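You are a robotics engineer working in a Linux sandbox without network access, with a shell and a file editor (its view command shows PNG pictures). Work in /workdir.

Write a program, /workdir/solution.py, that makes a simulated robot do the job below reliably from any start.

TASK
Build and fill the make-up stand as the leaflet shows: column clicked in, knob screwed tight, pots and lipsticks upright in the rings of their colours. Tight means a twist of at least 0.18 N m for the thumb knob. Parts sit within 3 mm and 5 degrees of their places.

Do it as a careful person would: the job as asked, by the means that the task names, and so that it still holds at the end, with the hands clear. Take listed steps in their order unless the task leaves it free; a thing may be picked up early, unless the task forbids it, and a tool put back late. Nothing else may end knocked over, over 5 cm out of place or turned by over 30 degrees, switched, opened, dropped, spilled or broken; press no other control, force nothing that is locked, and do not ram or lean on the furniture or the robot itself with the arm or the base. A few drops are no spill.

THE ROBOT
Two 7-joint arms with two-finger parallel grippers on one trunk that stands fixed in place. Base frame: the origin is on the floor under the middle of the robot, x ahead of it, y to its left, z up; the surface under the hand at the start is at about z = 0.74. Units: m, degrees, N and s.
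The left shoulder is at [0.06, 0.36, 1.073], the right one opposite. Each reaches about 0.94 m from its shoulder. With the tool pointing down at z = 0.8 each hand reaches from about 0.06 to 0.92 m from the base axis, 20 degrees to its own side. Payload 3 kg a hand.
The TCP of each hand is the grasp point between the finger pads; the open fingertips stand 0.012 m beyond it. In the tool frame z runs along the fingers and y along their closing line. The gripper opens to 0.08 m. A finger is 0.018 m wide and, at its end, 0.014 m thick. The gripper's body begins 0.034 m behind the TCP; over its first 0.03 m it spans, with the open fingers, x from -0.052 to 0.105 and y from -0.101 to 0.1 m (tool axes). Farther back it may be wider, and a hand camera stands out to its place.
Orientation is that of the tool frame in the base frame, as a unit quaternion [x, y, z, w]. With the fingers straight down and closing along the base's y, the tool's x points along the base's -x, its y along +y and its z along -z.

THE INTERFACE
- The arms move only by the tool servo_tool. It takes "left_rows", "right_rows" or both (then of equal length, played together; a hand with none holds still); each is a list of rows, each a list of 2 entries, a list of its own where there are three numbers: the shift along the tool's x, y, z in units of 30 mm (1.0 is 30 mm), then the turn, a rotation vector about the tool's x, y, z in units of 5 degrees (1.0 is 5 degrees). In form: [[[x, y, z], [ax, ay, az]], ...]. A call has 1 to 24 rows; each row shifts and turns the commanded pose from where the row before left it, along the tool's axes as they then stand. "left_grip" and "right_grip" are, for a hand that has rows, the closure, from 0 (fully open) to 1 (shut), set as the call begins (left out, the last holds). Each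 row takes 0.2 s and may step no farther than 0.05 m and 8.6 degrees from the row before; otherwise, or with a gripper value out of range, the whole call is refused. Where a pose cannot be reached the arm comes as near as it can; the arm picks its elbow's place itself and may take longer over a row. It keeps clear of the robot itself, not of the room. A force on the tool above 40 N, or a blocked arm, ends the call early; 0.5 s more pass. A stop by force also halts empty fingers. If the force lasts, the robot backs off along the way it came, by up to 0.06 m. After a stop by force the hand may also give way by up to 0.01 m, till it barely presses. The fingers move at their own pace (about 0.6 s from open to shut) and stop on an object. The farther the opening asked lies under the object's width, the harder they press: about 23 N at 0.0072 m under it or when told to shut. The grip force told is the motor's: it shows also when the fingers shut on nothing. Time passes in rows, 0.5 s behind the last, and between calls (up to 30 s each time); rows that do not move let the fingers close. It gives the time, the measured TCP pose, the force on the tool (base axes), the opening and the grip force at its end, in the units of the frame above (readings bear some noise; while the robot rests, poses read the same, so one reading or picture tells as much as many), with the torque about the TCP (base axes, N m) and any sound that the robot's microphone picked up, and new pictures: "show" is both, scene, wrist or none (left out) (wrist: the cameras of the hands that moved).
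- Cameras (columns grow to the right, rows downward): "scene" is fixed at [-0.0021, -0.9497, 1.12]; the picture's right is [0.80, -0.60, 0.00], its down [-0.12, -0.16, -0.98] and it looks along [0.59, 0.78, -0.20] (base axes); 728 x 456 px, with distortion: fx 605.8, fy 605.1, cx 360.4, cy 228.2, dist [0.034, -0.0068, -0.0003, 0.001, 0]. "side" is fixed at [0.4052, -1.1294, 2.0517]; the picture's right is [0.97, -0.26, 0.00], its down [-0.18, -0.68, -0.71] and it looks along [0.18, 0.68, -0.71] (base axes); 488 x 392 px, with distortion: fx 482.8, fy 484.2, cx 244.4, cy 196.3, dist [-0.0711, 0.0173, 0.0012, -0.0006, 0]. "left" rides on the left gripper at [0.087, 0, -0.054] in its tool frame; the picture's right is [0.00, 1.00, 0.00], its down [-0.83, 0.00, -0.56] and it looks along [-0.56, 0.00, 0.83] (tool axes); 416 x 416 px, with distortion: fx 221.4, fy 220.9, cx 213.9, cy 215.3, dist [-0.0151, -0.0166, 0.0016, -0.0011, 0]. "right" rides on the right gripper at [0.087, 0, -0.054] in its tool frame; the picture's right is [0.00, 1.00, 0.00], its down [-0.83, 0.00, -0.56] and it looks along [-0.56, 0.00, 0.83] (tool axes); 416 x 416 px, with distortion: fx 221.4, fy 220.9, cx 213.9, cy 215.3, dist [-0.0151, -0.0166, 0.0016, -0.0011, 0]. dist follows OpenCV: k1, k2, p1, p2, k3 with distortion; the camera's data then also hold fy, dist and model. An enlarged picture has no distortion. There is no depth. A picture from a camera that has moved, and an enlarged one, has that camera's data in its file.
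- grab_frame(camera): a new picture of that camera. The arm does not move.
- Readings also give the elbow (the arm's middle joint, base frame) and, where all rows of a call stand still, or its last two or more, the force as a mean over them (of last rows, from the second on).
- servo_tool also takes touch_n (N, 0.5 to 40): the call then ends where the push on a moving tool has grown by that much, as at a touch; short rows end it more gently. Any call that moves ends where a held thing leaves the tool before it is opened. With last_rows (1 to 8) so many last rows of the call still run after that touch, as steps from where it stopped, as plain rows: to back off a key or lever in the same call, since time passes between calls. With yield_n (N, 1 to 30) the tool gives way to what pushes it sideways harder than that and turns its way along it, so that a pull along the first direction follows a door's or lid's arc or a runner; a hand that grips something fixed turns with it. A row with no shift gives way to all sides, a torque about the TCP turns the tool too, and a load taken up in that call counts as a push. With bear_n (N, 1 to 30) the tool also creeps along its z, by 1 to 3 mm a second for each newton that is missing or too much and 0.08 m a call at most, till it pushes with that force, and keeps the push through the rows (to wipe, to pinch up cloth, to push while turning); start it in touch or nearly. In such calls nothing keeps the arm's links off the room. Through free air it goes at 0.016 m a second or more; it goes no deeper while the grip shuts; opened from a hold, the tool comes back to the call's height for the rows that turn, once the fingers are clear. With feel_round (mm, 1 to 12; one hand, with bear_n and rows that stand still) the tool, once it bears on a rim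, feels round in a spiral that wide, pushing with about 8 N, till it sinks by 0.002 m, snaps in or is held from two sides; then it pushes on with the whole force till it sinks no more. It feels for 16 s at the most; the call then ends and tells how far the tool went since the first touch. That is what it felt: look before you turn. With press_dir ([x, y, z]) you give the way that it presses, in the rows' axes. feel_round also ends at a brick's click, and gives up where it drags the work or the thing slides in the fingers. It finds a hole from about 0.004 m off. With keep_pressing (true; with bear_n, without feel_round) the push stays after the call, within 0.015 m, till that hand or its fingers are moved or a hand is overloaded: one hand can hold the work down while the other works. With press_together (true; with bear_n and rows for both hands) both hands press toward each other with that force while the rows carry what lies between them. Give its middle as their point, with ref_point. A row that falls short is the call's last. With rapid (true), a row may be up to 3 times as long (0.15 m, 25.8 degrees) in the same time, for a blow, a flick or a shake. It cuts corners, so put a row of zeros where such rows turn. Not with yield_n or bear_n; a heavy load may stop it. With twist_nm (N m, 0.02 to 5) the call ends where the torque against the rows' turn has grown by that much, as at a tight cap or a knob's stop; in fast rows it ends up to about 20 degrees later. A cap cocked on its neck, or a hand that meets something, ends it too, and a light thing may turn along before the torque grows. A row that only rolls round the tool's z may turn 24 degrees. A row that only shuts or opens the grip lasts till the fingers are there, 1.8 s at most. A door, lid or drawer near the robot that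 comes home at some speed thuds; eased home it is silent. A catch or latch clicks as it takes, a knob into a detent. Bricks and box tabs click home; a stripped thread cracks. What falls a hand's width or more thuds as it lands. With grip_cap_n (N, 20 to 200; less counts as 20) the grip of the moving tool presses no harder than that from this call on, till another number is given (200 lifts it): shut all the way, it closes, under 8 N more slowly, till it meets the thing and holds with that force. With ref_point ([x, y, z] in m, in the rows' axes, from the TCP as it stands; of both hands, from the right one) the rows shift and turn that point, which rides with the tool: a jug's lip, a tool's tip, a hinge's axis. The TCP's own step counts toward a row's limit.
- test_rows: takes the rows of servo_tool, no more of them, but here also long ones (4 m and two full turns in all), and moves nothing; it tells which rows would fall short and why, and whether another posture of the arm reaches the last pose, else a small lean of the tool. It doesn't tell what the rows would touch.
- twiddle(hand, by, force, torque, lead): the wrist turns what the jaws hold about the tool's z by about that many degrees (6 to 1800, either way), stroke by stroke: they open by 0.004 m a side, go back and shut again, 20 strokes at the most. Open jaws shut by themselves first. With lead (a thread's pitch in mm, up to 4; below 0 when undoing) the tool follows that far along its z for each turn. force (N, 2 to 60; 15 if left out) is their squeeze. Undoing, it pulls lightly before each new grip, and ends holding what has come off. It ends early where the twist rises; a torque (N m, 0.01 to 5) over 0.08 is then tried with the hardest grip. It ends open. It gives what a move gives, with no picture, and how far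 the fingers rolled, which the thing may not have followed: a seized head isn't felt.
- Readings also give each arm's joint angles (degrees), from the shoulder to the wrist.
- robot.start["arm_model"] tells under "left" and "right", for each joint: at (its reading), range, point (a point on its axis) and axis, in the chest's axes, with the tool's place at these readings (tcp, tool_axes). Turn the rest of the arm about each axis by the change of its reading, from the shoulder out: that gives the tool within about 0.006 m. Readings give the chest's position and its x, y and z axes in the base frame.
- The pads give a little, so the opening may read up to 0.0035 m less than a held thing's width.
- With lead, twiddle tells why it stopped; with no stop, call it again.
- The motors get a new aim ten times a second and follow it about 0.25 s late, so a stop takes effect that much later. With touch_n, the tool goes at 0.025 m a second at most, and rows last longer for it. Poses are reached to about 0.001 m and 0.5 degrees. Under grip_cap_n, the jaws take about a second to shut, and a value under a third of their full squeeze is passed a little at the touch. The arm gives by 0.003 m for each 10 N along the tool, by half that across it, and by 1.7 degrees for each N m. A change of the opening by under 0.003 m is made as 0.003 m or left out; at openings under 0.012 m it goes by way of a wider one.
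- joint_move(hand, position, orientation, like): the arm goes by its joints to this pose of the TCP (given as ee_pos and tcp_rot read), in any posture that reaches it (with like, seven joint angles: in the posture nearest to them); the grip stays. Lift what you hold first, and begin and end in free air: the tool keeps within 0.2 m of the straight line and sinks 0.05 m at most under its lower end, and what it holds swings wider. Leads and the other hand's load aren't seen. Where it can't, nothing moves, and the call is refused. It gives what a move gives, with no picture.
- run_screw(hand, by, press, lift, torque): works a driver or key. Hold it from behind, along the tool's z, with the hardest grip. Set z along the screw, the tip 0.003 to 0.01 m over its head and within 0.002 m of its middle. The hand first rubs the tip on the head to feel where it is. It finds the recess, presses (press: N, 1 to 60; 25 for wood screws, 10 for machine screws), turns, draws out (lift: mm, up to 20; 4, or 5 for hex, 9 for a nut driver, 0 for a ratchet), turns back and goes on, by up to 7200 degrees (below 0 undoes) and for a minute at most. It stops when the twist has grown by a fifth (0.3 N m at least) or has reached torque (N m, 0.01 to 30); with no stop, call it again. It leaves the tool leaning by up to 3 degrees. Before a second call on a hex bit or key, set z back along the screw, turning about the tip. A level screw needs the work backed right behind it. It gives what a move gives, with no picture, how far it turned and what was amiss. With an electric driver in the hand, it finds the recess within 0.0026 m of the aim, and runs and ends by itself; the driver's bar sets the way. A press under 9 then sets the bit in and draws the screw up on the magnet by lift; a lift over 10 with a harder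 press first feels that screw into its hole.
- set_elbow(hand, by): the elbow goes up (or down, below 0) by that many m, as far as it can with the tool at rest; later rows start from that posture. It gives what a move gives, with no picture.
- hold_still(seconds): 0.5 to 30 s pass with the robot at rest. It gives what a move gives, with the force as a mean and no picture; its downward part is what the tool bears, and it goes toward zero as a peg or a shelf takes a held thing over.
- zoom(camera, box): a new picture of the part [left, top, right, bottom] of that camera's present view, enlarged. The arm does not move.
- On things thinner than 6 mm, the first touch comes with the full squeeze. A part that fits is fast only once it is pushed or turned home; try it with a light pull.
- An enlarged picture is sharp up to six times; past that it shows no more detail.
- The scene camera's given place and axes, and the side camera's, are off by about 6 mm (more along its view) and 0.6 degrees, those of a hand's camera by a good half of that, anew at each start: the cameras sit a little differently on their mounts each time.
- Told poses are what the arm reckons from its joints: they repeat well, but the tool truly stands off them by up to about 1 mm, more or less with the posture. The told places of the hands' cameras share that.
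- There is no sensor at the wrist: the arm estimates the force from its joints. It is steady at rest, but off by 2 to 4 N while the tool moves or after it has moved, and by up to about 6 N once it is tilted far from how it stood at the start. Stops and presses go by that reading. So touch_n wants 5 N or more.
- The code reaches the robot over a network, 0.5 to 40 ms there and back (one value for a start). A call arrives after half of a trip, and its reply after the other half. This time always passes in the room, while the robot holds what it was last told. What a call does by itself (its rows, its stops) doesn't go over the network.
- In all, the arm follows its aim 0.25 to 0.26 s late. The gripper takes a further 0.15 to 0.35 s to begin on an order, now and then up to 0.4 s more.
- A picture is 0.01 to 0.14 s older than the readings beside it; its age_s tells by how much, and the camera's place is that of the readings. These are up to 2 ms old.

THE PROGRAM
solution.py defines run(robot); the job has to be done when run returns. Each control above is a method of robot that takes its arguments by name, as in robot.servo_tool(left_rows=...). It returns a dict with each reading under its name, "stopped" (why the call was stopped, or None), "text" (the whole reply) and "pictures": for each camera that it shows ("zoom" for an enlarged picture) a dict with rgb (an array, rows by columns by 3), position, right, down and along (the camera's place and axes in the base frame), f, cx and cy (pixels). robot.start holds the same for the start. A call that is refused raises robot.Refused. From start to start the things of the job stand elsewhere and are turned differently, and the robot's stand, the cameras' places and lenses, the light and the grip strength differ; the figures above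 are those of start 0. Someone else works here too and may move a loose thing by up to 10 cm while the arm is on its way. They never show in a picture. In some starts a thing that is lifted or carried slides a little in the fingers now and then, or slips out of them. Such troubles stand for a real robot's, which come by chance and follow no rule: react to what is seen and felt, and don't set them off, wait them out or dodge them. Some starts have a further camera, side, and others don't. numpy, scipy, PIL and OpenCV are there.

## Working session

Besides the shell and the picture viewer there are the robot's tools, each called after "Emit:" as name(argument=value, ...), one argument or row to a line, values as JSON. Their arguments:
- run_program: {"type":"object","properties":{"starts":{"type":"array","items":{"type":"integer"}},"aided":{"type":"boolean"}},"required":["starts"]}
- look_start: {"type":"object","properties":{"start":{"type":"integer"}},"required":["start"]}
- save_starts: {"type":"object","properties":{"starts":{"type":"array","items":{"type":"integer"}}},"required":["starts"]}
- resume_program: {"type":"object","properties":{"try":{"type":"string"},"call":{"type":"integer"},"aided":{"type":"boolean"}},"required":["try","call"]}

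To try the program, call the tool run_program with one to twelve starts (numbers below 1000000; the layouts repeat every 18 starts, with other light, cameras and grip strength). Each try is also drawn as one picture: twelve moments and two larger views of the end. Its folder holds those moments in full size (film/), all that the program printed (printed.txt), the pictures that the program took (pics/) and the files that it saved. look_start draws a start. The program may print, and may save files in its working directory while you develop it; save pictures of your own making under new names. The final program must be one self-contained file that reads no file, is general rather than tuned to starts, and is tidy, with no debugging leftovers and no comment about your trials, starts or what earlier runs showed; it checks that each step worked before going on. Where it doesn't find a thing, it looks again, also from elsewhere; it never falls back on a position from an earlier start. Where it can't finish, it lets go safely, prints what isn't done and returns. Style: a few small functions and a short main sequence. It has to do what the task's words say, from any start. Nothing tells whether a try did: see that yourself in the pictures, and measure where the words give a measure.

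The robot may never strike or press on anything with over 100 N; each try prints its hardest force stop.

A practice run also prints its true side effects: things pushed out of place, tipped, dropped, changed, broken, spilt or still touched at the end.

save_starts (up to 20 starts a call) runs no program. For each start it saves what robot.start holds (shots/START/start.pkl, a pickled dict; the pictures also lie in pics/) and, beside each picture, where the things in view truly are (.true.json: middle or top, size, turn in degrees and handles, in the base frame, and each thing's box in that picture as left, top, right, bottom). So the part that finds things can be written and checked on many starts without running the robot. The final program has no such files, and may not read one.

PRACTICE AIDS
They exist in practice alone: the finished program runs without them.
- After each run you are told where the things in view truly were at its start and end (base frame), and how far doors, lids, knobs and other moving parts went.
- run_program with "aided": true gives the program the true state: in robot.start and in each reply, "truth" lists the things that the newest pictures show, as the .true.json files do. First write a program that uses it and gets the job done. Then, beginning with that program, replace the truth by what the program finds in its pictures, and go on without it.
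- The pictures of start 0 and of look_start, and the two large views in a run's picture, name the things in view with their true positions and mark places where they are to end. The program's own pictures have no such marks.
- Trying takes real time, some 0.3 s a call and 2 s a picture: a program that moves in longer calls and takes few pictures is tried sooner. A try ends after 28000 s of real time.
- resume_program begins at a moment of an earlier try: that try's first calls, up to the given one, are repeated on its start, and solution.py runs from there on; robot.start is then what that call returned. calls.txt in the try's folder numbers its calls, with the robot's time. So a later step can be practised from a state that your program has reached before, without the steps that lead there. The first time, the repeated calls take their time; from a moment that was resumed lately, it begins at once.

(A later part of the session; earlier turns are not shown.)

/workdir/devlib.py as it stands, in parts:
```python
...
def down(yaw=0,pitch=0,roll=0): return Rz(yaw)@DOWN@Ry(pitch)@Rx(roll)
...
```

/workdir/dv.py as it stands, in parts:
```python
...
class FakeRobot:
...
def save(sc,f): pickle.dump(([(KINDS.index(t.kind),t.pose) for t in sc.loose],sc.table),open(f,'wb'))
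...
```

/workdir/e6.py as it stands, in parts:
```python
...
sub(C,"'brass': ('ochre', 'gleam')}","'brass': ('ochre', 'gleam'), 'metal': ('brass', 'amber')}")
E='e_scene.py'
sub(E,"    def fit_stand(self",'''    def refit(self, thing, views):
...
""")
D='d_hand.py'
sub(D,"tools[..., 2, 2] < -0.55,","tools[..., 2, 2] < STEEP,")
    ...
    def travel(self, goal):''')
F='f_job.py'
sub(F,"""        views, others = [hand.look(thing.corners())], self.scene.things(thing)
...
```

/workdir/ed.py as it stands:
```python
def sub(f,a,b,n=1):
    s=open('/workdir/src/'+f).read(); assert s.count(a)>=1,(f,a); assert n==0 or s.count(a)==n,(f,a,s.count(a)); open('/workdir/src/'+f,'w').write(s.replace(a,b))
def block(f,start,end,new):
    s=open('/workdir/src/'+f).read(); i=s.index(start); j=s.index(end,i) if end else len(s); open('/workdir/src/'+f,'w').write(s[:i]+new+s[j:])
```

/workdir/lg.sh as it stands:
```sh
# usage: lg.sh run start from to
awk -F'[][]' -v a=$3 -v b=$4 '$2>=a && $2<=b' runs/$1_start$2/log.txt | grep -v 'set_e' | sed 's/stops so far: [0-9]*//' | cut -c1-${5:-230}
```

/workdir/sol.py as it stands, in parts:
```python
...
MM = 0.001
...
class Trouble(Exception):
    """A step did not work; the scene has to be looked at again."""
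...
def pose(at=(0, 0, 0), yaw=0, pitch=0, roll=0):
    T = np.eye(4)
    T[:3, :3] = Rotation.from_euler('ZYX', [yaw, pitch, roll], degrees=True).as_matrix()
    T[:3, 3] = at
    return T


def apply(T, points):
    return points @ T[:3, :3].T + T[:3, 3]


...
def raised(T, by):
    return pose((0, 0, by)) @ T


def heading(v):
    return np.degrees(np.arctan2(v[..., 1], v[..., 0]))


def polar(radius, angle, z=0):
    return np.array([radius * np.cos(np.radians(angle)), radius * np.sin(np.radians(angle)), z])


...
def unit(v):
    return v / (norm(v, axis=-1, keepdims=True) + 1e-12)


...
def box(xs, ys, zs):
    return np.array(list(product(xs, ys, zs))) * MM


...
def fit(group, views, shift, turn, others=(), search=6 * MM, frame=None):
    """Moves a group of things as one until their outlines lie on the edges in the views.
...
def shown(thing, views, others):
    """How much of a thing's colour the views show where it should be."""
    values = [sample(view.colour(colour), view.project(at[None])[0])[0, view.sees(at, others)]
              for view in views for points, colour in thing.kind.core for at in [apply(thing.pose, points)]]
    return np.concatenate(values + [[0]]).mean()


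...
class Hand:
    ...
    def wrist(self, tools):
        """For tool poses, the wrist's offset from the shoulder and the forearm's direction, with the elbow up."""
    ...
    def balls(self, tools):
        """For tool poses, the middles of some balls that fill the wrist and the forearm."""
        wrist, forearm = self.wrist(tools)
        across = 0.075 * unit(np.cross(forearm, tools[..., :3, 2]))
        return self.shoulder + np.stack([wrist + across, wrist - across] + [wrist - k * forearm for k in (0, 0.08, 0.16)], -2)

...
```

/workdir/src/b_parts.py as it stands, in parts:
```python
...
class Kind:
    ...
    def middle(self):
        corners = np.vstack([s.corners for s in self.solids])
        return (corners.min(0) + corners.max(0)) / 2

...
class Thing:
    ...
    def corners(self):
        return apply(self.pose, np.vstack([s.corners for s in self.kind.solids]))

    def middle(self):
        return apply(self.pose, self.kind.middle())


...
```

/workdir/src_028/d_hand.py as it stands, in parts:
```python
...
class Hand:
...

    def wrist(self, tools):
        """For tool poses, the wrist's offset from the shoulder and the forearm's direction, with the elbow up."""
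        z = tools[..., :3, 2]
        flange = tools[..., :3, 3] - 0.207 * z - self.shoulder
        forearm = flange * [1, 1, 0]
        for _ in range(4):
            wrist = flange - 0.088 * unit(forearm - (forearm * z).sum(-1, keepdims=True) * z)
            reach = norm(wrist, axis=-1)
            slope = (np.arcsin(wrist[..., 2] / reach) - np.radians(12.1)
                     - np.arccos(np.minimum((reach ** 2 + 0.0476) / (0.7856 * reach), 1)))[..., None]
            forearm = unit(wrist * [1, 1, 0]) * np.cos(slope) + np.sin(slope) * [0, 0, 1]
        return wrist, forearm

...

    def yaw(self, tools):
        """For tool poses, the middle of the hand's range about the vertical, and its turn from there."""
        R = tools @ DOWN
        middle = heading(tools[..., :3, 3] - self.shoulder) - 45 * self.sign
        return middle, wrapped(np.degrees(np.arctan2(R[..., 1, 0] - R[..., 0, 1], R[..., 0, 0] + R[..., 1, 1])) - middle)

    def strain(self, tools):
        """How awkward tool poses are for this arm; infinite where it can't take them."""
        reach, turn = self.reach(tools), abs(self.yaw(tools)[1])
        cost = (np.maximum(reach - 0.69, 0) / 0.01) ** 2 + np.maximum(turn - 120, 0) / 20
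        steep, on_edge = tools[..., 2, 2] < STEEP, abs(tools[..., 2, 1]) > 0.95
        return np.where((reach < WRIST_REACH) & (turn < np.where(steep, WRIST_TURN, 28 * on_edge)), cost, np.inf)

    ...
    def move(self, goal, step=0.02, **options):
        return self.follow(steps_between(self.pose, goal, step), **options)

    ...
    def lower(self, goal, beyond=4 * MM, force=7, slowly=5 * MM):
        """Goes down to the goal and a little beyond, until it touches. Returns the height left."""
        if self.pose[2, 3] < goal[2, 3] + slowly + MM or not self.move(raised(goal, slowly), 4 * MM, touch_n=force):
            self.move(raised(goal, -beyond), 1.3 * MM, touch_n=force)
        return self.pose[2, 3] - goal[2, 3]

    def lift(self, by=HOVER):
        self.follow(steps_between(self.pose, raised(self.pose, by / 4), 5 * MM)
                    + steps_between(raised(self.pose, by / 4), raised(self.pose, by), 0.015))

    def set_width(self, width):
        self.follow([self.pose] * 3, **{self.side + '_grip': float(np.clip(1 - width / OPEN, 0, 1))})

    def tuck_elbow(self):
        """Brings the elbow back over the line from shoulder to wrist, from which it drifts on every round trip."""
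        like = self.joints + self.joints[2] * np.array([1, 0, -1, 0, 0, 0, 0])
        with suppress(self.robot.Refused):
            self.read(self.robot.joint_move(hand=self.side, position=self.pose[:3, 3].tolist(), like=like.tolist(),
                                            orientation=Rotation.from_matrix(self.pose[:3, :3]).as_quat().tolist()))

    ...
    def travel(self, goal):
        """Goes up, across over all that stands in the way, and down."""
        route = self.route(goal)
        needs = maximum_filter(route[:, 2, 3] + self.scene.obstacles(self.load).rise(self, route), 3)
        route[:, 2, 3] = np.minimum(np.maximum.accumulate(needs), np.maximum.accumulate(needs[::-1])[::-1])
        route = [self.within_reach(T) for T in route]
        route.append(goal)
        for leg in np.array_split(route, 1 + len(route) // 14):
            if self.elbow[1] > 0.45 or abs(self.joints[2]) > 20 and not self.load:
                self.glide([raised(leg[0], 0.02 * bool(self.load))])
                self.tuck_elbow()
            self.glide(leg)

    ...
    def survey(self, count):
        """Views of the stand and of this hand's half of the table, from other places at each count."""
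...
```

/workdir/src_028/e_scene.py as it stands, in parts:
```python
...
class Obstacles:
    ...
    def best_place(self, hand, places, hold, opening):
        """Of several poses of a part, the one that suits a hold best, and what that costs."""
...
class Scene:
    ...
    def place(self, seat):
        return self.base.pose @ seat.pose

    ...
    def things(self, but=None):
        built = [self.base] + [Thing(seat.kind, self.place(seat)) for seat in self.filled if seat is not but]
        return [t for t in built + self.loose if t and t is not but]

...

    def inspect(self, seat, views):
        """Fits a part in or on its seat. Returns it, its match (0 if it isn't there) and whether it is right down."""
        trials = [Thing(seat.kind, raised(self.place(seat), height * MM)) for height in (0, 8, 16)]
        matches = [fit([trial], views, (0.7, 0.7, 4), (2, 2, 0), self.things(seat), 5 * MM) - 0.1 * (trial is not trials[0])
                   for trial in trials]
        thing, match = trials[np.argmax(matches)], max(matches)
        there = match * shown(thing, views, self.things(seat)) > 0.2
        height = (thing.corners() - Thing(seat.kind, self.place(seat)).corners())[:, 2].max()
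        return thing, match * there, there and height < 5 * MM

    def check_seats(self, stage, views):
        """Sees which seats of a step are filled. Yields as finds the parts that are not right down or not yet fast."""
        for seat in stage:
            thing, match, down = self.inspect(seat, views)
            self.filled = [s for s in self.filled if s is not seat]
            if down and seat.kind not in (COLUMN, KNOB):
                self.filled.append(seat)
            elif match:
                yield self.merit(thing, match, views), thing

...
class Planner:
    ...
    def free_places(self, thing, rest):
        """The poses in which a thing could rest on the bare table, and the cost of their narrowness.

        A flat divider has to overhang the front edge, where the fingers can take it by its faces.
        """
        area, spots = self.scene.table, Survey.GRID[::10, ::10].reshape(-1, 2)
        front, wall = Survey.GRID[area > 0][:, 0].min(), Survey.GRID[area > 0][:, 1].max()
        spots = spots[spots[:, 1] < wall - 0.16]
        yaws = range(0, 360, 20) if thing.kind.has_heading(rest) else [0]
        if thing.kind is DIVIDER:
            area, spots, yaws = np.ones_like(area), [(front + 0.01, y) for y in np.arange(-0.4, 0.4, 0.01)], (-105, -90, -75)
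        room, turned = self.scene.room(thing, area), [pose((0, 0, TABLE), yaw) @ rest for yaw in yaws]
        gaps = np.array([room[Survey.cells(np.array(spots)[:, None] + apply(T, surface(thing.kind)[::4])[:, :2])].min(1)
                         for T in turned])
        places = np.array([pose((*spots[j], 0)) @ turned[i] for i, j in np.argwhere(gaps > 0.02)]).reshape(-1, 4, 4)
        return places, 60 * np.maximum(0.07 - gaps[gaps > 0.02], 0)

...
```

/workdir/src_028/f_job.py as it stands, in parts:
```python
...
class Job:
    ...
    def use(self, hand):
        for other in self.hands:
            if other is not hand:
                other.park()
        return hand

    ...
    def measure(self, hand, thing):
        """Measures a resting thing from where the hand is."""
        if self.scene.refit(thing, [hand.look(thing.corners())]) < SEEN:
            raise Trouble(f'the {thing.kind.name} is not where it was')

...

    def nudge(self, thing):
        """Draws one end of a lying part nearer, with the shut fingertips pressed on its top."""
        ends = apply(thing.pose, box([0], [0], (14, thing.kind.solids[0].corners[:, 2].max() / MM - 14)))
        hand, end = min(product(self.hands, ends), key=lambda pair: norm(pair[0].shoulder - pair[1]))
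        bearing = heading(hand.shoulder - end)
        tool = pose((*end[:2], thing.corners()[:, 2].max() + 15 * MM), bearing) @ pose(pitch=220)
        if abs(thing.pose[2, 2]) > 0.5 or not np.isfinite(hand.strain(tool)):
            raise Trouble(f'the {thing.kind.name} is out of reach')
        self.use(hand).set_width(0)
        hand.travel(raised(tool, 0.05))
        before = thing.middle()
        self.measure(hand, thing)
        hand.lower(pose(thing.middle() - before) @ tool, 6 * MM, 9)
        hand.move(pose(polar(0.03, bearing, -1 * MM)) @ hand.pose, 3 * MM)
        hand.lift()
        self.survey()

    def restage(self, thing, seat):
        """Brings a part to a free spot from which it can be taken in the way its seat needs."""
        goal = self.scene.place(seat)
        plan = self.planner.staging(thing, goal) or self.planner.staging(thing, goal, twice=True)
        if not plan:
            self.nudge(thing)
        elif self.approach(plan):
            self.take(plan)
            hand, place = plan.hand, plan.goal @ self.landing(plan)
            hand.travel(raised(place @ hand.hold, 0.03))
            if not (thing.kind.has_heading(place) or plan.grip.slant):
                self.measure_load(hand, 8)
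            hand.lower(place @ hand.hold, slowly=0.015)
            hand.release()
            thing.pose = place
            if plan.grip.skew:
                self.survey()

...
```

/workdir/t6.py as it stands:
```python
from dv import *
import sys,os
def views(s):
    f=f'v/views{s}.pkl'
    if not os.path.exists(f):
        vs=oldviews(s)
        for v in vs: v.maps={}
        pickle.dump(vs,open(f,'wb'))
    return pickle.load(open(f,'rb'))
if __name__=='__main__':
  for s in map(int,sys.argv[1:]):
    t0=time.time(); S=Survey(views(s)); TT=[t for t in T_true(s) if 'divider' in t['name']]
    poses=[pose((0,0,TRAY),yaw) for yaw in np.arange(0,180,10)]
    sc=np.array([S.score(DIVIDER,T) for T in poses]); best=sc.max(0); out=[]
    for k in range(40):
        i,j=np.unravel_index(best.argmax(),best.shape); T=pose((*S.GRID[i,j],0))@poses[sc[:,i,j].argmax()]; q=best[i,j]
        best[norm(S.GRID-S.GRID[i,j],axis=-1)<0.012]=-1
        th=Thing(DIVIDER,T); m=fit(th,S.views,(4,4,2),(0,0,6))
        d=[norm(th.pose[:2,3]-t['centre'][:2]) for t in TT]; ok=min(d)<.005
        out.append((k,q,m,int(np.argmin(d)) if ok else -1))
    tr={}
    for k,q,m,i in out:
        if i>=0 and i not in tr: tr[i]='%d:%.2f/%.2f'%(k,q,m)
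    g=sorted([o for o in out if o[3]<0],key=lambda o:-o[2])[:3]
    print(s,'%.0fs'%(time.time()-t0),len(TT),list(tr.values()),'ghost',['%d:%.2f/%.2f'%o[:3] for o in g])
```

View /workdir/v/a.png

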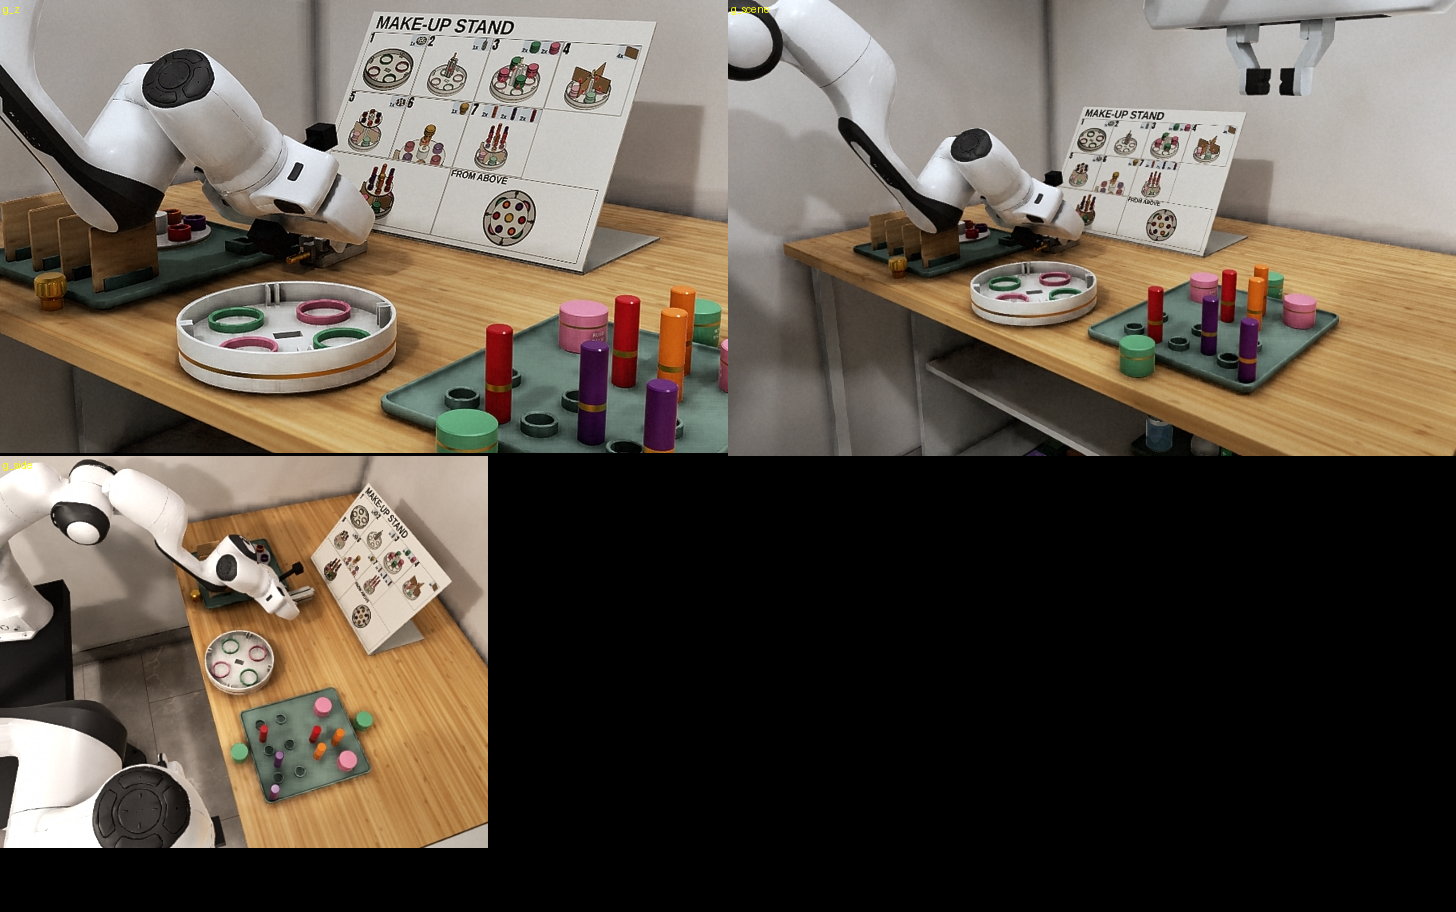

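```bash
cd /workdir && cat > t40.py <<'E'
from dv import *
M=FakeRobot.start['arm_model']['left']
def fk(q):
    T=pose((0,0,1.073)); out=[]
    for p,a,at,qq in zip(M['point'],M['axis'],M['at'],q):
        R=np.eye(4); R[:3,:3]=Rotation.from_rotvec(np.array(a)*(qq-at),degrees=True).as_matrix()
        T=T@pose(p)@R@pose(-np.array(p)); out.append((apply(T,np.array(p)),T[:3,:3]@a))
    E=pose(M['tcp']); E[:3,:3]=np.array(M['tool_axes']).T
    return T@E,out
if __name__=='__main__':
    H=Hand(FakeRobot,'left',None); q=[13.6, 64.8, -5.8, 70.2, -75.2, 9.1, -88.5]
    T,o=fk(q); print(T[:3]*1000)
    for p,a in o: print(p*1000,a)
    w,f=H.wrist(T); print('model',(w+H.shoulder)*1000,f); print(H.balls(T)*1000)
E
python3 t40.py
```

```text
[[ 703.58  118.41  700.68  855.49]
 [  82.38 -992.96   85.08  178.08]
 [ 705.83   -2.14 -708.38  773.35]]
[  60.  360. 1073.] [ 0.  0. -1.]
[  60.  360. 1073.] [ 0.24  0.97 -0.  ]
[ 337.9   292.75 1207.61] [-0.88  0.21 -0.43]
[ 373.78  292.64 1133.32] [0.19 0.98 0.09]
[701.65 247.98 921.69] [-0.71  0.07  0.7 ]
[701.65 247.98 921.69] [0.71 0.06 0.71]
[785.41 169.56 844.17] [-0.7  -0.09  0.71]
model [739.34 234.66 957.47] [ 0.82 -0.15 -0.55]
[[ 777.56  282.3  1000.99]
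 [ 701.12  187.01  913.94]
 [ 739.34  234.66  957.47]
 [ 673.83  246.74 1001.76]
 [ 608.31  258.83 1046.06]]
```

```bash
cd /workdir && cat > t41.py <<'E'
from t40 import *
H=Hand(FakeRobot,'left',None)
def fore(wrist):
    reach = norm(wrist, axis=-1)
    slope = (np.arcsin(wrist[..., 2] / reach) - np.radians(12.1) - np.arccos(np.minimum((reach ** 2 + 0.0476) / (0.7856 * reach), 1)))[..., None]
    return unit(wrist * [1, 1, 0]) * np.cos(slope) + np.sin(slope) * [0, 0, 1]
def scan(T):
    z=T[:3,2]; fl=T[:3,3]-.207*z-H.shoulder
    for a in range(0,360,20):
        u=T[:3,:3]@polar(1,a); w=fl-.088*u; f=fore(w); print(a,f1(w+H.shoulder,1000),'%.3f'%norm(w),'g %.2f j6 %.0f'%(f@np.cross(z,u),np.degrees(np.arctan2(f@u,f@z))))
T,o=fk([13.6, 64.8, -5.8, 70.2, -75.2, 9.1, -88.5]); scan(T); print(fore(o[4][0]-H.shoulder),o[4][1])
E
python3 t41.py
```

```text
0 (648.5 153.2 857.9) 0.660 g 0.27 j6 -10
20 (648.7 183.5 861.7) 0.650 g 0.29 j6 -6
40 (656.3 211.1 872.5) 0.647 g 0.28 j6 0
60 (670.5 232.5 889.1) 0.650 g 0.22 j6 6
80 (689.4 245.3 909.4) 0.660 g 0.10 j6 11
100 (710.9 247.8 931.0) 0.676 g -0.06 j6 12
120 (732.4 239.8 951.2) 0.694 g -0.23 j6 8
140 (751.2 222.2 967.7) 0.713 g -0.38 j6 -2
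160 (765.1 197.2 978.4) 0.730 g -0.43 j6 -17
180 (772.4 167.7 982.1) 0.743 g -0.35 j6 -25
200 (772.2 137.4 978.3) 0.752 g -0.23 j6 -30
220 (764.6 109.9 967.4) 0.755 g -0.09 j6 -33
240 (750.4  88.4 950.9) 0.752 g 0.06 j6 -33
260 (731.5  75.7 930.6) 0.743 g 0.20 j6 -31
280 (710.0  73.2 909.0) 0.729 g 0.33 j6 -26
300 (688.5  81.2 888.8) 0.712 g 0.30 j6 -19
320 (669.7  98.7 872.3) 0.693 g 0.26 j6 -16
340 (655.8 123.8 861.6) 0.675 g 0.26 j6 -13
[ 0.7  -0.12 -0.7 ] [-0.71  0.07  0.7 ]
```

```bash
cd /workdir && cat > solution.py <<'E'
from PIL import Image
def run(robot):
    s=robot.start
    print({k:s[k] for k in s if k.startswith(('left')) and ('joint' in k or 'elbow' in k or 'pos' in k or 'rot' in k)}); print(s['text'][-300:])
    Image.fromarray(robot.grab_frame(camera='scene')['pictures']['scene']['rgb']).save('g_scene.png')
E
```

```text
(no output)
```

Emit:
resume_program(
  try="028_start218",
  call=588,
)

```text
start 218: the program ran to its end; ended at 1083 s after 1 calls; force stops 0; side effects: none; picture: runs/030_start218/film.png
truly, at the start (base frame, m): stand base middle [0.77, 0.121, 0.759], turned 125.0 degrees; pink balm pot middle [0.788, -0.122, 0.765], turned -89.0 degrees; green balm pot middle [0.929, -0.202, 0.758], turned 124.0 degrees; pink balm pot middle [0.93, -0.284, 0.758], turned -25.0 degrees; green balm pot middle [0.803, -0.212, 0.765], turned 77.0 degrees; bamboo divider middle [0.698, 0.514, 0.782], turned 2.0 degrees; bamboo divider middle [0.7, 0.456, 0.782], turned 2.0 degrees; bamboo divider middle [0.702, 0.398, 0.782], turned 2.0 degrees; bamboo divider middle [0.704, 0.34, 0.782], turned 2.0 degrees; upper deck middle [0.835, 0.48, 0.762], turned -88.0 degrees; red-cased lipstick middle [0.572, -0.179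, 0.776], turned 75.0 degrees; purple-cased lipstick middle [0.582, -0.262, 0.776], turned -112.0 degrees; orange-cased lipstick middle [0.688, -0.175, 0.783], turned -88.0 degrees; red-cased lipstick middle [0.638, -0.256, 0.783], turned 177.0 degrees; purple-cased lipstick middle [0.671, -0.127, 0.783], turned 7.0 degrees; orange-cased lipstick middle [0.587, -0.136, 0.776], turned 9.0 degrees
truly, at the end (base frame, m): stand base middle [0.65, 0.016, 0.759], turned 147.0 degrees; pink balm pot middle [0.594, 0.004, 0.776], turned -80.0 degrees; green balm pot middle [0.661, -0.04, 0.776], turned -119.0 degrees; pink balm pot middle [0.706, 0.027, 0.776], turned 107.0 degrees; green balm pot middle [0.639, 0.071, 0.776], turned -151.0 degrees; bamboo divider middle [0.694, -0.013, 0.793], turned -33.0 degrees; bamboo divider middle [0.607, 0.044, 0.793], turned -33.0 degrees; bamboo divider middle [0.678, 0.058, 0.793], turned -123.0 degrees; bamboo divider middle [0.623, -0.027, 0.793], turned 57.0 degrees; upper deck middle [0.65, 0.015, 0.858], turned -33.0 degrees; red-cased lipstick middle [0.572, -0.179, 0.776], turned 75.0 degrees; purple-cased lipstick middle [0.582, -0.262, 0.776], turned -112.0 degrees; orange-cased lipstick middle [0.688, -0.175, 0.783], turned -88.0 degrees; red-cased lipstick middle [0.638, -0.256, 0.783], turned 177.0 degrees; purple-cased lipstick middle [0.671, -0.127, 0.783], turned 7.0 degrees; orange-cased lipstick middle [0.587, -0.136, 0.776], turned 9.0 degrees
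{'left_ee_pos': [0.617, 0.2, 1.0038], 'left_tcp_rot': [-0.077, 0.958, 0.02, 0.275], 'left_joint angles': [42.5, 21.8, -21.7, 100.5, 163.6, -32.8, -135.0], 'left_elbow': [0.22, 0.2549, 1.3382], "left joints allow a turn about the tool's z of": [80.0, -250.0]}
_force: 0.1
right_joint angles: [-10.2, -25.7, -3.9, 143.6, -1.8, 62.1, -12.8]
right_elbow: [-0.003, -0.3539, 1.3931]
left joints allow a turn about the tool's z of: [80.0, -250.0]
chest position: [-0.0001, -0.0002, 1.073]
chest axes: [[1.0, -0.0001, 0.0001], [0.0001, 1.0, 0.0], [-0.0001, 0.0, 1.0]]
```

```bash
cd /workdir && cat t9.py && cat all4.sh
```

```text
from t6 import *
def prep(s):
    sc=loadscene(s); H=[Hand(FakeRobot,h,sc) for h in('left','right')]; P=Planner(sc,H)
    base=sc.base=[t for t in sc.loose if t.kind is BASE][0]; sc.loose.remove(base)
    spots=Survey.GRID[sc.room(base,sc.table)>.1075]; far=np.max([norm(spots-h.shoulder[:2],axis=1) for h in H],axis=0)
    base.pose=pose((*spots[far.argmin()],.758),(lambda y:y+(57-y+45)%90-45)(heading(base.pose[:3,0]))); return sc,H,P
def desc(p):
    if not p: return '-'
    T=p.start@p.grip.approach
    return '%s%.1f/t%.0f'%(p.hand.side[0],p.cost,np.degrees(np.arccos(min(1,-T[2,2]))))+('s%.0f'%norm(turn_of(inv(p.grip.hold)@p.grip.approach)) if norm(p.grip.hold-p.grip.approach)>.01 else '')
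if __name__=='__main__':
  for s in map(int,sys.argv[1:]):
    t0=time.time(); sc,H,PL=prep(s); out=[]
    for st in STAGES:
        o=[]; seats=list(st)
        while seats:
            L=[(p,seat) for t in sc.loose if any(t.kind is q.kind for q in seats) for P in [PL.pickups(t)] for seat in seats if seat.kind is t.kind for p in [PL.complete(P,sc.place(seat))] if p]
            if L: p,seat=min(L,key=lambda x:x[0].cost); t=p.thing; o.append(desc(p))
            else:
                seat=seats[0]; t=([t for t in sc.loose if t.kind is seat.kind] or [None])[0]
                if not t: seats.remove(seat); sc.filled.append(seat); continue
                p=PL.staging(t,sc.place(seat)); tw=not p; p=p or PL.staging(t,sc.place(seat),True); o.append('R'+'R'*tw+desc(p)+(f1(p.goal[:2,3],100) if p else f1(t.pose[:2,3],1000)))
            seats.remove(seat); sc.loose.remove(t); sc.filled.append(seat)
        out.append(' '.join(x for x in o if 'R' in x) or max(o,key=lambda x:float(x[1:].split('/')[0])))
    print(s,'%.0fs'%(time.time()-t0),f1(sc.base.pose[:2,3],100),'%.0f'%(heading(sc.base.pose[:3,0])%90),' | '.join(out))
export OMP_NUM_THREADS=1; python3 $1 0 1 2 3 4 5 6 7 8 > v/o1.txt 2>&1 & python3 $1 9 10 11 12 13 14 15 16 17 > v/o2.txt 2>&1; wait; cat v/o1.txt v/o2.txt
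```

```bash
cd /workdir && sh all4.sh t9.py > v/plan_old.txt; python3 - <<'E'
from ed import *
block('d_hand.py','    def wrist(self, tools):','    def yaw(self, tools):','''    def wrists(self, tools):
        """For tool poses, ever better estimates of the wrist's place and the forearm's direction, with the elbow up."""
        z = tools[..., :3, 2]
        flange = tools[..., :3, 3] - 0.207 * z
        forearm, link, estimates = unit((flange - self.shoulder) * [1, 1, 0]), 0, []
        for _ in range(6):
            link = unit(link + 2 * (forearm - (forearm * z).sum(-1, keepdims=True) * z))
            arm = flange - 0.088 * link - self.shoulder
            reach = norm(arm, axis=-1)
            slope = (np.arcsin(arm[..., 2] / reach) - np.radians(12.1)
                     - np.arccos(np.minimum((reach ** 2 + 0.0476) / (0.7856 * reach), 1)))[..., None]
            forearm = unit(arm * [1, 1, 0]) * np.cos(slope) + np.sin(slope) * [0, 0, 1]
            estimates.append((self.shoulder + arm, forearm, np.cross(z, link)))
        return estimates

    def reach(self, tools):
        return norm(self.wrists(tools)[-1][0] - self.shoulder, axis=-1)

    def balls(self, tools):
        """For tool poses, the middles of some balls that fill the forearm and the wrist, wherever that may swivel."""
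        return np.stack([wrist + out * side - back * forearm for wrist, forearm, side in self.wrists(tools)[1::2]
                         for out, back in ((0, 0), (0.085, 0), (0.05, 0.08), (0, 0.16))], -2)

''')
block('d_hand.py','    def tuck_elbow(self):','        with suppress(self.robot.Refused):','''    def straighten(self):
        """Brings the elbow back over the line from shoulder to wrist, and the forearm's roll to its middle."""
        like = self.joints * [1, 1, 0, 1, 0, 0, 1] + [self.joints[2], 0, 0, 0, 0, 50, 0]
''')
sub('d_hand.py','''            if self.elbow[1] > 0.45 or abs(self.joints[2]) > 20 and not self.load:''','''            if self.elbow[1] > 0.45 or (abs(self.joints[2]) > 20 or abs(self.joints[4]) > 100) and not self.load:''')
sub('d_hand.py','self.tuck_elbow()','self.straighten()')
block('f_job.py','    def nudge(self, thing):','    def restage(','''    def nudge(self, thing):
        """Draws one end of a lying part nearer, with the shut fingertips pressed on its top."""
        ends = apply(thing.pose, box([0], [0], (14, thing.kind.solids[0].corners[:, 2].max() / MM - 14)))
        hand, end = min(product(self.hands, ends), key=lambda pair: norm(pair[0].shoulder - pair[1]))
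        bearing, obstacles = heading(hand.shoulder - end), self.scene.obstacles(thing, end)
        stroke, above = pose(polar(0.03, bearing, -1 * MM)), (*end[:2], thing.corners()[:, 2].max() + 15 * MM)
        tools = [pose(above, bearing + swing, 180 + lean) for swing in (0, 15, -15) for lean in (20, 30, 35, 40, 45)]
        costs = [hand.strain(tool) + obstacles.best_place(hand, stroke[None], tool, 0)[0] for tool in tools]
        tool, before = tools[np.argmin(costs)], thing.middle()
        if abs(thing.pose[2, 2]) > 0.5 or min(costs) == np.inf:
            raise Trouble(f'the {thing.kind.name} is out of reach')
        self.use(hand).set_width(0)
        hand.travel(raised(tool, 0.05))
        self.measure(hand, thing)
        hand.lower(pose(thing.middle() - before) @ tool, 6 * MM, 9)
        hand.move(stroke @ hand.pose, 3 * MM)
        hand.lift()
        self.survey()

''')
block('e_scene.py','    def inspect(self, seat, views):','    def check_seats(','''    def inspect(self, seat, views):
        """Fits a part in or on its seat. Returns it, its match (0 if it isn't there) and whether it is right down."""
        home, others, trials = Thing(seat.kind, self.place(seat)), self.things(seat), []
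        for height, slack in ((0, 0), (0, 4), (8, 4), (16, 4)):
            thing = Thing(seat.kind, raised(home.pose, height * MM))
            match = fit([thing], views, (0.7, 0.7, slack), (2, 2, 0), others, 5 * MM) - slack / 80 - 0.1 * bool(height)
            rise = (thing.corners() - home.corners())[:, 2].max()
            trials += [(match, rise, thing)] * bool(rise > -3 * MM)
        match, rise, thing = max(trials, key=lambda trial: trial[0])
        there = match * shown(thing, views, others) > 0.2
        return thing, match * there, there and rise < 5 * MM

''')
E
./build.sh; cat > t42.py <<'E'
from t40 import *
H=Hand(FakeRobot,'left',None)
T,o=fk([13.6, 64.8, -5.8, 70.2, -75.2, 9.1, -88.5])
for e in H.wrists(T): print(f1(e[0],1000),e[1],e[2])
for q in ([0.1, -0.7, -0.3, 131.8, 0.0, 48.9, -0.2],[10,50,0,60,20,40,0],[10,70,0,30,5,20,0],[10,30,0,100,60,80,0]):
    T,o=fk(q); print(f1(o[4][0],1000),[f1(e[0],1000) for e in H.wrists(T)[1::2]])
E
python3 t42.py; sh all4.sh t9.py > v/plan_new.txt; paste -d'\n' v/plan_old.txt v/plan_new.txt
```

```text
(652.4 200.6 867.4) [ 0.57 -0.15 -0.81] [-0.27 -0.89 -0.38]
(673.8 235.7 892.7) [ 0.62 -0.13 -0.78] [-0.58 -0.51 -0.63]
(690.9 245.8 910.9) [ 0.67 -0.12 -0.74] [-0.68 -0.23 -0.7 ]
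(698.7 247.7 918.8) [ 0.69 -0.12 -0.71] [-0.7  -0.1  -0.71]
(701.6 248.0 921.7) [ 0.7  -0.12 -0.71] [-0.71 -0.06 -0.71]
(702.5 248.1 922.7) [ 0.7  -0.12 -0.7 ] [-0.71 -0.04 -0.71]
(482.2 361.5 1199.7) ['(482.2 361.5 1199.8)', '(482.2 361.5 1199.8)', '(482.2 361.5 1199.8)']
(733.7 241.2 1159.2) ['(733.8 244.0 1158.3)', '(733.7 241.5 1159.1)', '(733.7 241.3 1159.2)']
(766.7 235.3 1118.2) ['(766.7 235.8 1118.2)', '(766.6 235.4 1118.2)', '(766.6 235.3 1118.2)']
(627.8 259.9 1121.8) ['(623.4 266.3 1114.2)', '(627.6 260.2 1121.5)', '(627.8 260.0 1121.8)']
0 5s ( 64.6   1.6) 57 l12.6/t42 | r7.8/t30 | l3.3/t15 | l0.0/t0 | l0.0/t0 | r1.7/t15
0 5s ( 64.6   1.6) 57 l7.0/t42 | r7.8/t30 | l3.3/t15 | l0.0/t0 | l0.0/t0 | r1.7/t15
1 9s ( 64.6   2.0) 57 RR-(921.6 295.8) | Rr20.6/t36( 70.0 -42.0) | l2.9/t15 | l0.0/t0 | l0.0/t0 | r1.8/t15
1 11s ( 64.6   2.0) 57 RR-(921.6 295.8) | Rr20.2/t40( 70.0 -42.0) | l2.9/t15 | l0.0/t0 | l0.0/t0 | r1.8/t15
2 4s ( 64.6   1.6) 57 l0.0/t44 | r14.3/t30 | l3.3/t15 | l1.1/t10 | l0.0/t0 | r1.7/t15
2 5s ( 64.6   1.6) 57 l0.0/t44 | r14.3/t30 | l3.3/t15 | l1.1/t10 | l0.0/t0 | r1.7/t15
3 8s ( 64.8   1.6) 57 RR-(928.7 364.0) | Rr16.4/t40( 72.0 -42.0) | l3.7/t15 | l0.0/t0 | l0.0/t0 | r3.5/t30
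3 9s ( 64.8   1.6) 57 RR-(928.7 364.0) | Rr14.8/t45( 72.0 -42.0) | l3.7/t15 | l0.0/t0 | l0.0/t0 | r3.5/t30
4 8s ( 64.8   6.4) 57 Rl13.9/t35s35( 77.3  15.8) | r9.9/t30 | l2.2/t15 | l0.0/t0 | l0.0/t0 | r3.0/t0
4 9s ( 64.8   6.4) 57 Rl13.8/t35s35( 77.3  15.8) | r9.9/t30 | l2.2/t15 | l0.0/t0 | l0.0/t0 | r3.0/t0
5 4s ( 64.6   0.0) 57 l4.7/t45 | r4.5/t0 | l3.7/t0 | l0.0/t0 | l0.0/t0 | r1.7/t15
5 7s ( 64.6   0.0) 57 Rl5.3/t25( 92.0  13.5) | r4.5/t0 | l3.7/t0 | l0.0/t0 | l0.0/t0 | r1.7/t15
6 6s ( 64.6   0.0) 57 RR-(974.4 265.7) | r4.0/t0 | r3.2/t25 | l0.0/t0 | l0.0/t0 | r1.7/t15
6 6s ( 64.6   0.0) 57 RR-(974.4 265.7) | r4.0/t0 | r3.2/t25 | l0.0/t0 | l0.0/t0 | r1.7/t15
7 7s ( 64.6   0.0) 57 Rl16.0/t25s35( 72.0  14.5) | r4.0/t0 | l3.7/t0 | l0.1/t0 | l0.0/t0 | r1.7/t15
7 8s ( 64.6   0.0) 57 Rl15.6/t25s35( 88.0  12.5) | r4.0/t0 | l3.7/t0 | l0.1/t0 | l0.0/t0 | r1.7/t15
8 3s ( 64.8   0.0) 57 l2.3/t45 | r12.9/t30 | l3.7/t0 | l0.0/t0 | l0.0/t0 | r1.7/t15
8 3s ( 64.8   0.0) 57 l2.0/t45 | r12.9/t30 | l3.7/t0 | l0.0/t0 | l0.0/t0 | r1.7/t15
9 8s ( 64.6   6.4) 57 RR-(924.3 460.6) | l6.3/t30 | l2.2/t15 | l0.0/t0 | l0.5/t0 | r1.7/t15
9 9s ( 64.6   6.4) 57 RR-(924.3 460.6) | l6.2/t30 | l2.2/t15 | l0.0/t0 | l0.5/t0 | r1.7/t15
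10 10s ( 64.8   0.0) 57 Rl21.6/t20s35( 77.3   5.8) | Rr20.3/t40( 78.0 -48.0) | l3.7/t0 | l0.0/t0 | l0.0/t0 | r1.8/t15
10 13s ( 64.8   0.0) 57 Rl21.6/t20s35( 77.3   5.8) | Rr18.0/t40( 78.0 -48.0) | l3.7/t0 | l0.0/t0 | l0.0/t0 | r1.8/t15
11 10s ( 64.8   6.6) 57 Rl4.6/t0( 82.0  27.5) | Rr15.4/t40( 64.0  26.0) | l2.3/t15 | l1.1/t10 | l0.0/t0 | l1.7/t15
11 12s ( 64.8   6.6) 57 Rl4.6/t0( 82.0  27.5) | Rr13.5/t45( 64.0 -38.0) | l2.3/t15 | l1.1/t10 | l0.0/t0 | l1.7/t15
12 11s ( 64.8   0.0) 57 Rl27.6/t20s15( 79.3  -1.8) | Rr15.7/t40( 64.0 -58.0) | l3.7/t0 | l0.0/t0 | l0.0/t0 | r1.8/t15
12 13s ( 64.8   0.0) 57 Rl30.3/t20s15( 79.3  -1.8) | Rr15.6/t45( 64.0 -58.0) | l3.7/t0 | l0.0/t0 | l0.0/t0 | r1.8/t15
13 8s ( 64.6   1.6) 57 RR-(907.1 382.1) | Rr12.9/t40( 68.0 -42.0) | l3.3/t15 | l0.0/t0 | l0.0/t0 | r2.4/t30
13 9s ( 64.6   1.6) 57 RR-(907.1 382.1) | Rr11.9/t45( 68.0 -42.0) | l3.3/t15 | l0.0/t0 | l0.0/t0 | r2.4/t30
14 4s ( 64.6  11.6) 57 l0.1/t45 | l8.9/t30 | l2.4/t15 | l1.1/t10 | l0.0/t0 | r6.5/t30
14 4s ( 64.6  11.6) 57 l0.1/t45 | l8.9/t30 | l2.4/t15 | l1.1/t10 | l0.0/t0 | r6.5/t30
15 7s ( 64.6   1.4) 57 l0.0/t48 | Rr17.4/t40( 64.0  20.0) | l3.5/t15 | l0.0/t0 | l0.0/t0 | r3.1/t30
15 7s ( 64.6   1.4) 57 l0.0/t48 | Rr14.8/t45( 64.0  20.0) | l3.5/t15 | l0.0/t0 | l0.0/t0 | r3.1/t30
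16 8s ( 64.6   0.0) 57 Rl4.8/t0( 82.0  19.5) | r4.0/t0 | l3.7/t0 | l0.0/t0 | l2.5/t0 | r2.4/t30
16 10s ( 64.6   0.0) 57 Rl4.8/t0( 82.0  19.5) | r4.0/t0 | l3.7/t0 | l0.0/t0 | l2.5/t0 | r2.4/t30
17 8s ( 64.8   1.6) 57 Rl8.4/t25s25( 84.0  21.5) | Rr14.2/t40( 66.0 -42.0) | l3.7/t15 | l0.0/t0 | l0.0/t0 | r2.6/t15
17 9s ( 64.8   1.6) 57 Rl8.4/t25s25( 90.0  19.5) | Rr14.1/t40( 66.0 -42.0) | l3.7/t15 | l0.0/t0 | l0.0/t0 | r2.6/t15
```

```bash
cd /workdir && python3 - <<'E'
from ed import *
sub('e_scene.py',"spots = spots[spots[:, 1] < wall - 0.16]","spots = spots[(-0.5 < spots[:, 1]) & (spots[:, 1] < wall - 0.16)]")
E
./build.sh; sh lg.sh 028 215 508 790 170 | grep -v 'survey seat' | grep -v '^\[[0-9]*\]    ' | grep -v 'fit deck\|held\|seat lip\|lower' | head -24; sh lg.sh 028 215 2180 2300 170 | grep 'GRASP\|NUDGE\|SURVEY'
```

```text
[508] GRASP purple lipstick right cost 0.0 tilt 0 dir 11 cam 180 reach 0.517 at (633.4 -180.8 797.0)
[514] fit lipstick m0.96 (0.2 0.5 0.0) (-0.0 0.0 0.0) at (633.6 -180.3 747.0) 
[521] DROP purple lipstick (661.8 -62.0 940.6)
[523] TROUBLE the purple lipstick has slipped out of the fingers elbow y 0.405
[552] SURVEY 7 loose 13 filled; down: [('purple lipstick', '(697.8 -118.1 757.1)')]
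[552] GRASP orange lipstick left cost 0.0 tilt 0 dir -134 cam -165 reach 0.639 at (569.5 -152.4 790.1)
[556] fit lipstick m0.98 (1.9 -0.2 0.1) (-0.0 0.0 -0.0) at (571.4 -152.6 740.1) 
[579] GRASP orange lipstick right cost 0.0 tilt 0 dir 31 cam 180 reach 0.486 at (623.6 -278.4 797.0)
[586] fit lipstick m0.96 (1.6 1.2 0.0) (-0.0 0.0 -0.0) at (625.2 -277.2 747.0) 
[606] GRASP red lipstick right cost 0.0 tilt 0 dir -77 cam 180 reach 0.440 at (578.1 -296.9 790.0)
[612] fit lipstick m0.93 (1.2 0.7 0.0) (0.0 0.0 0.0) at (579.3 -296.2 740.1) 
[634] NUDGE purple lipstick
[638] fit lipstick m0.95 (1.3 1.0 -0.0) (0.0 0.0 -0.3) at (732.1 -102.6 757.1) 
[668] SURVEY 4 loose 16 filled; down: [('purple lipstick', '(697.4 -118.5 757.0)')]
[668] NUDGE purple lipstick
[673] fit lipstick m0.89 (1.6 1.8 -0.0) (0.0 0.0 0.9) at (732.3 -103.0 757.0) 
[703] SURVEY 4 loose 16 filled; down: [('purple lipstick', '(697.6 -118.7 757.1)')]
[703] NUDGE purple lipstick
[708] fit lipstick m0.88 (1.7 1.5 -0.0) (0.0 0.0 -0.0) at (732.5 -103.0 757.0) 
[740] SURVEY 4 loose 16 filled; down: [('purple lipstick', '(697.7 -118.3 757.1)')]
[740] NUDGE purple lipstick
[745] fit lipstick m0.92 (1.6 0.8 -0.0) (0.0 0.0 -0.5) at (732.3 -103.0 757.0) 
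[775] SURVEY 4 loose 16 filled; down: [('purple lipstick', '(697.5 -118.3 757.0)')]
[775] NUDGE purple lipstick
[2190] SURVEY 4 loose 16 filled; down: [('purple lipstick', '(697.7 -118.6 757.1)')]
[2216] SURVEY 4 loose 16 filled; down: [('purple lipstick', '(697.4 -118.2 757.0)')]
[2216] NUDGE purple lipstick
[2251] SURVEY 4 loose 16 filled; down: [('purple lipstick', '(697.3 -118.1 757.0)')]
[2251] GRASP purple lipstick right cost 19.9 tilt 46 dir 39 cam 10 reach 0.561 at (672.3 -133.4 772.0)
[2270] GRASP purple lipstick right cost 1.7 tilt 15 dir 0 cam 180 reach 0.478 at (660.0 -420.0 790.0)
```

```bash
cd /workdir && sh lg.sh 028 206 197 700 170 | grep -v 'survey seat' | grep -v '^\[[0-9]*\]    ' | grep -v 'fit base\|seat div' | cut -c1-150
```

```text
[197] seat pot m0.68 (-0.2 0.3 -0.1) (0.6 0.5 -0.0) at (635.6 56.2 757.8) 
[197] GRASP divider left cost 1.2 tilt 15 dir 6 cam -174 reach 0.455 at (642.3 392.3 803.1)
[208] fit divider m0.79 (-2.2 0.2 0.0) (0.0 0.0 0.1) at (640.1 392.5 747.1) 
[211] lower 0.2 (-0.6 0.5) Fz 0
[214] TROUBLE the divider has slipped out of the fingers elbow y 0.418
[242] SURVEY 15 loose 5 filled; down: []
[242] GRASP divider left cost 2.7 tilt 15 dir 6 cam -174 reach 0.475 at (655.5 277.2 810.1)
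[246] fit divider m0.86 (-1.4 0.4 0.0) (-0.0 -0.0 0.3) at (654.1 277.5 747.1) 
[249] lower -0.3 (-0.1 0.6) Fz 1
[252] DROP divider (661.9 186.3 883.0)
[254] TROUBLE the divider has slipped out of the fingers elbow y 0.418
[306] SURVEY 15 loose 5 filled; down: [('divider', '(606.5 169.0 742.1)')]
[306] GRASP divider left cost 3.0 tilt 25 dir 6 cam -174 reach 0.576 at (635.7 449.9 810.0)
[309] fit divider m0.77 (-1.6 0.7 0.0) (0.0 0.0 0.1) at (634.0 450.7 747.1) 
[312] lower -0.2 (-0.0 -0.7) Fz 2
[320] held divider m0.53 (0.1 0.2 0.9) (0.2 -0.1 0.1)  
[327] lower -0.5 (-0.5 0.5) Fz 4
[331] GRASP divider left cost 11.2 tilt 15 dir -174 cam 6 reach 0.559 at (648.9 329.7 810.0)
[337] fit divider m0.42 (1.3 1.7 -0.0) (0.0 0.0 1.0) at (650.2 331.4 747.0) 
[339] lower 15.6 (0.7 0.4) Fz 3
[339] TROUBLE something is in the way to the divider elbow y 0.418
[366] SURVEY 14 loose 6 filled; down: [('divider', '(607.0 169.5 742.2)')]
[366] GRASP divider left cost 7.9 tilt 25 dir -174 cam 6 reach 0.599 at (650.6 330.2 810.0)
[373] fit divider m0.40 (2.6 1.7 -0.0) (0.0 -0.0 2.1) at (653.2 331.9 747.0) 
[376] lower 0.3 (0.1 0.8) Fz 1
[380] DROP divider (675.7 42.3 908.1)
[382] TROUBLE the divider has slipped out of the fingers elbow y 0.418
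[415] SURVEY 14 loose 6 filled; down: [('divider', '(707.1 183.1 742.1)'), ('divider', '(604.0 170.6 742.1)'), ('divider', '(618.6 318.7 763.9)')]
[415] NUDGE divider
[420] fit divider m0.59 (-37.8 -58.6 -0.1) (0.0 0.0 179.3) at (688.1 154.0 742.0) #8 (m0 0.46)
[422] lower 1.3 (-0.9 -0.2) Fz 4
[451] SURVEY 14 loose 6 filled; down: [('divider', '(703.2 183.7 742.1)'), ('divider', '(603.9 170.2 742.0)'), ('divider', '(618.6 318.7 764.0)')]
[451] GRASP divider left cost 21.6 tilt 0 dir -114 cam 147 reach 0.610 at (721.6 171.7 753.6)
[455] fit divider m0.74 (0.9 1.5 -0.1) (0.0 0.0 -0.4) at (723.3 214.5 742.0) 
[458] lower -0.1 (0.3 -0.4) Fz 2
[464] lower -0.4 (-0.2 -0.5) Fz 3
[467] GRASP divider left cost 8.6 tilt 90 dir -15 cam 75 reach 0.558 at (525.0 -132.8 742.0)
[471] fit divider m0.34 (-1.4 -0.5 -0.0) (0.0 0.0 -0.2) at (516.8 -131.4 742.0) 
[474] lower -0.4 (-0.3 -0.4) Fz 2
[484] held divider m0.71 (0.3 0.0 4.0) (0.2 0.3 0.1)  #1 (m0 0.54)
[491] lower 1.8 (1.4 -0.7) Fz -0
[495] GRASP divider left cost 17.2 tilt 0 dir -99 cam 156 reach 0.501 at (603.9 170.2 753.5)
[498] fit divider m0.54 (1.6 1.0 -0.0) (0.0 0.0 -0.2) at (619.7 203.1 742.0) 
[501] lower -0.5 (-0.5 -0.6) Fz 2
[506] lower -0.5 (0.2 -0.5) Fz 3
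[509] GRASP divider left cost 5.9 tilt 90 dir 0 cam 90 reach 0.410 at (524.0 160.0 742.0)
[517] fit divider m0.37 (0.0 -0.9 -0.1) (0.0 0.0 -0.3) at (517.0 159.1 741.9) 
[520] lower -0.4 (-0.2 0.1) Fz 2
[528] held divider m0.80 (-0.1 0.1 1.2) (0.2 0.2 0.1)  
[537] lower 0.1 (-1.2 -0.9) Fz 1
[541] GRASP divider left cost 15.0 tilt 26 dir 36 cam 55 reach 0.494 at (613.7 315.1 776.6)
[547] fit divider m0.67 (0.9 1.9 -0.1) (-0.0 -0.0 -0.2) at (592.2 342.0 759.2) 
[550] lower -0.0 (-0.1 0.1) Fz 1
[551] TROUBLE the fingers missed the divider elbow y 0.418
[578] SURVEY 12 loose 8 filled; down: [('divider', '(595.1 333.6 758.1)')]
[578] GRASP divider left cost 17.1 tilt 14 dir 6 cam -126 reach 0.484 at (605.1 350.8 772.9)
[581] fit divider m0.82 (-0.2 -0.2 -0.2) (-0.0 0.0 0.2) at (567.8 354.5 751.5) 
[584] lower 0.3 (0.0 0.4) Fz 2
[586] TROUBLE the divider has slipped out of the fingers elbow y 0.418
[638] SURVEY 12 loose 8 filled; down: [('divider', '(576.3 334.2 742.1)')]
[638] GRASP divider left cost 17.4 tilt 0 dir -20 cam 62 reach 0.443 at (576.3 334.2 753.6)
[642] fit divider m0.39 (3.3 -4.9 0.0) (-0.0 -0.0 -4.9) at (548.6 345.6 742.1) 
[645] lower 5.4 (-0.3 -0.4) Fz 3
[645] TROUBLE something is in the way to the divider elbow y 0.418
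[672] SURVEY 12 loose 8 filled; down: [('divider', '(585.0 338.5 792.0)')]
[672] GRASP divider left cost 13.0 tilt 47 dir -136 cam 70 reach 0.587 at (591.1 344.3 799.9)
[678] fit divider m0.44 (-60.8 33.6 -41.9) (52.8 46.6 161.6) at (552.6 353.3 742.0) #4 (m0 0.07)
[678] GRASP divider left cost 17.5 tilt 0 dir -153 cam 58 reach 0.449 at (582.2 334.7 753.5)
[681] fit divider m0.35 (-2.8 -2.2 0.0) (-0.0 0.0 0.8) at (549.8 351.1 742.0) 
[683] lower 5.7 (0.3 0.2) Fz 2
[683] TROUBLE something is in the way to the divider elbow y 0.418
```

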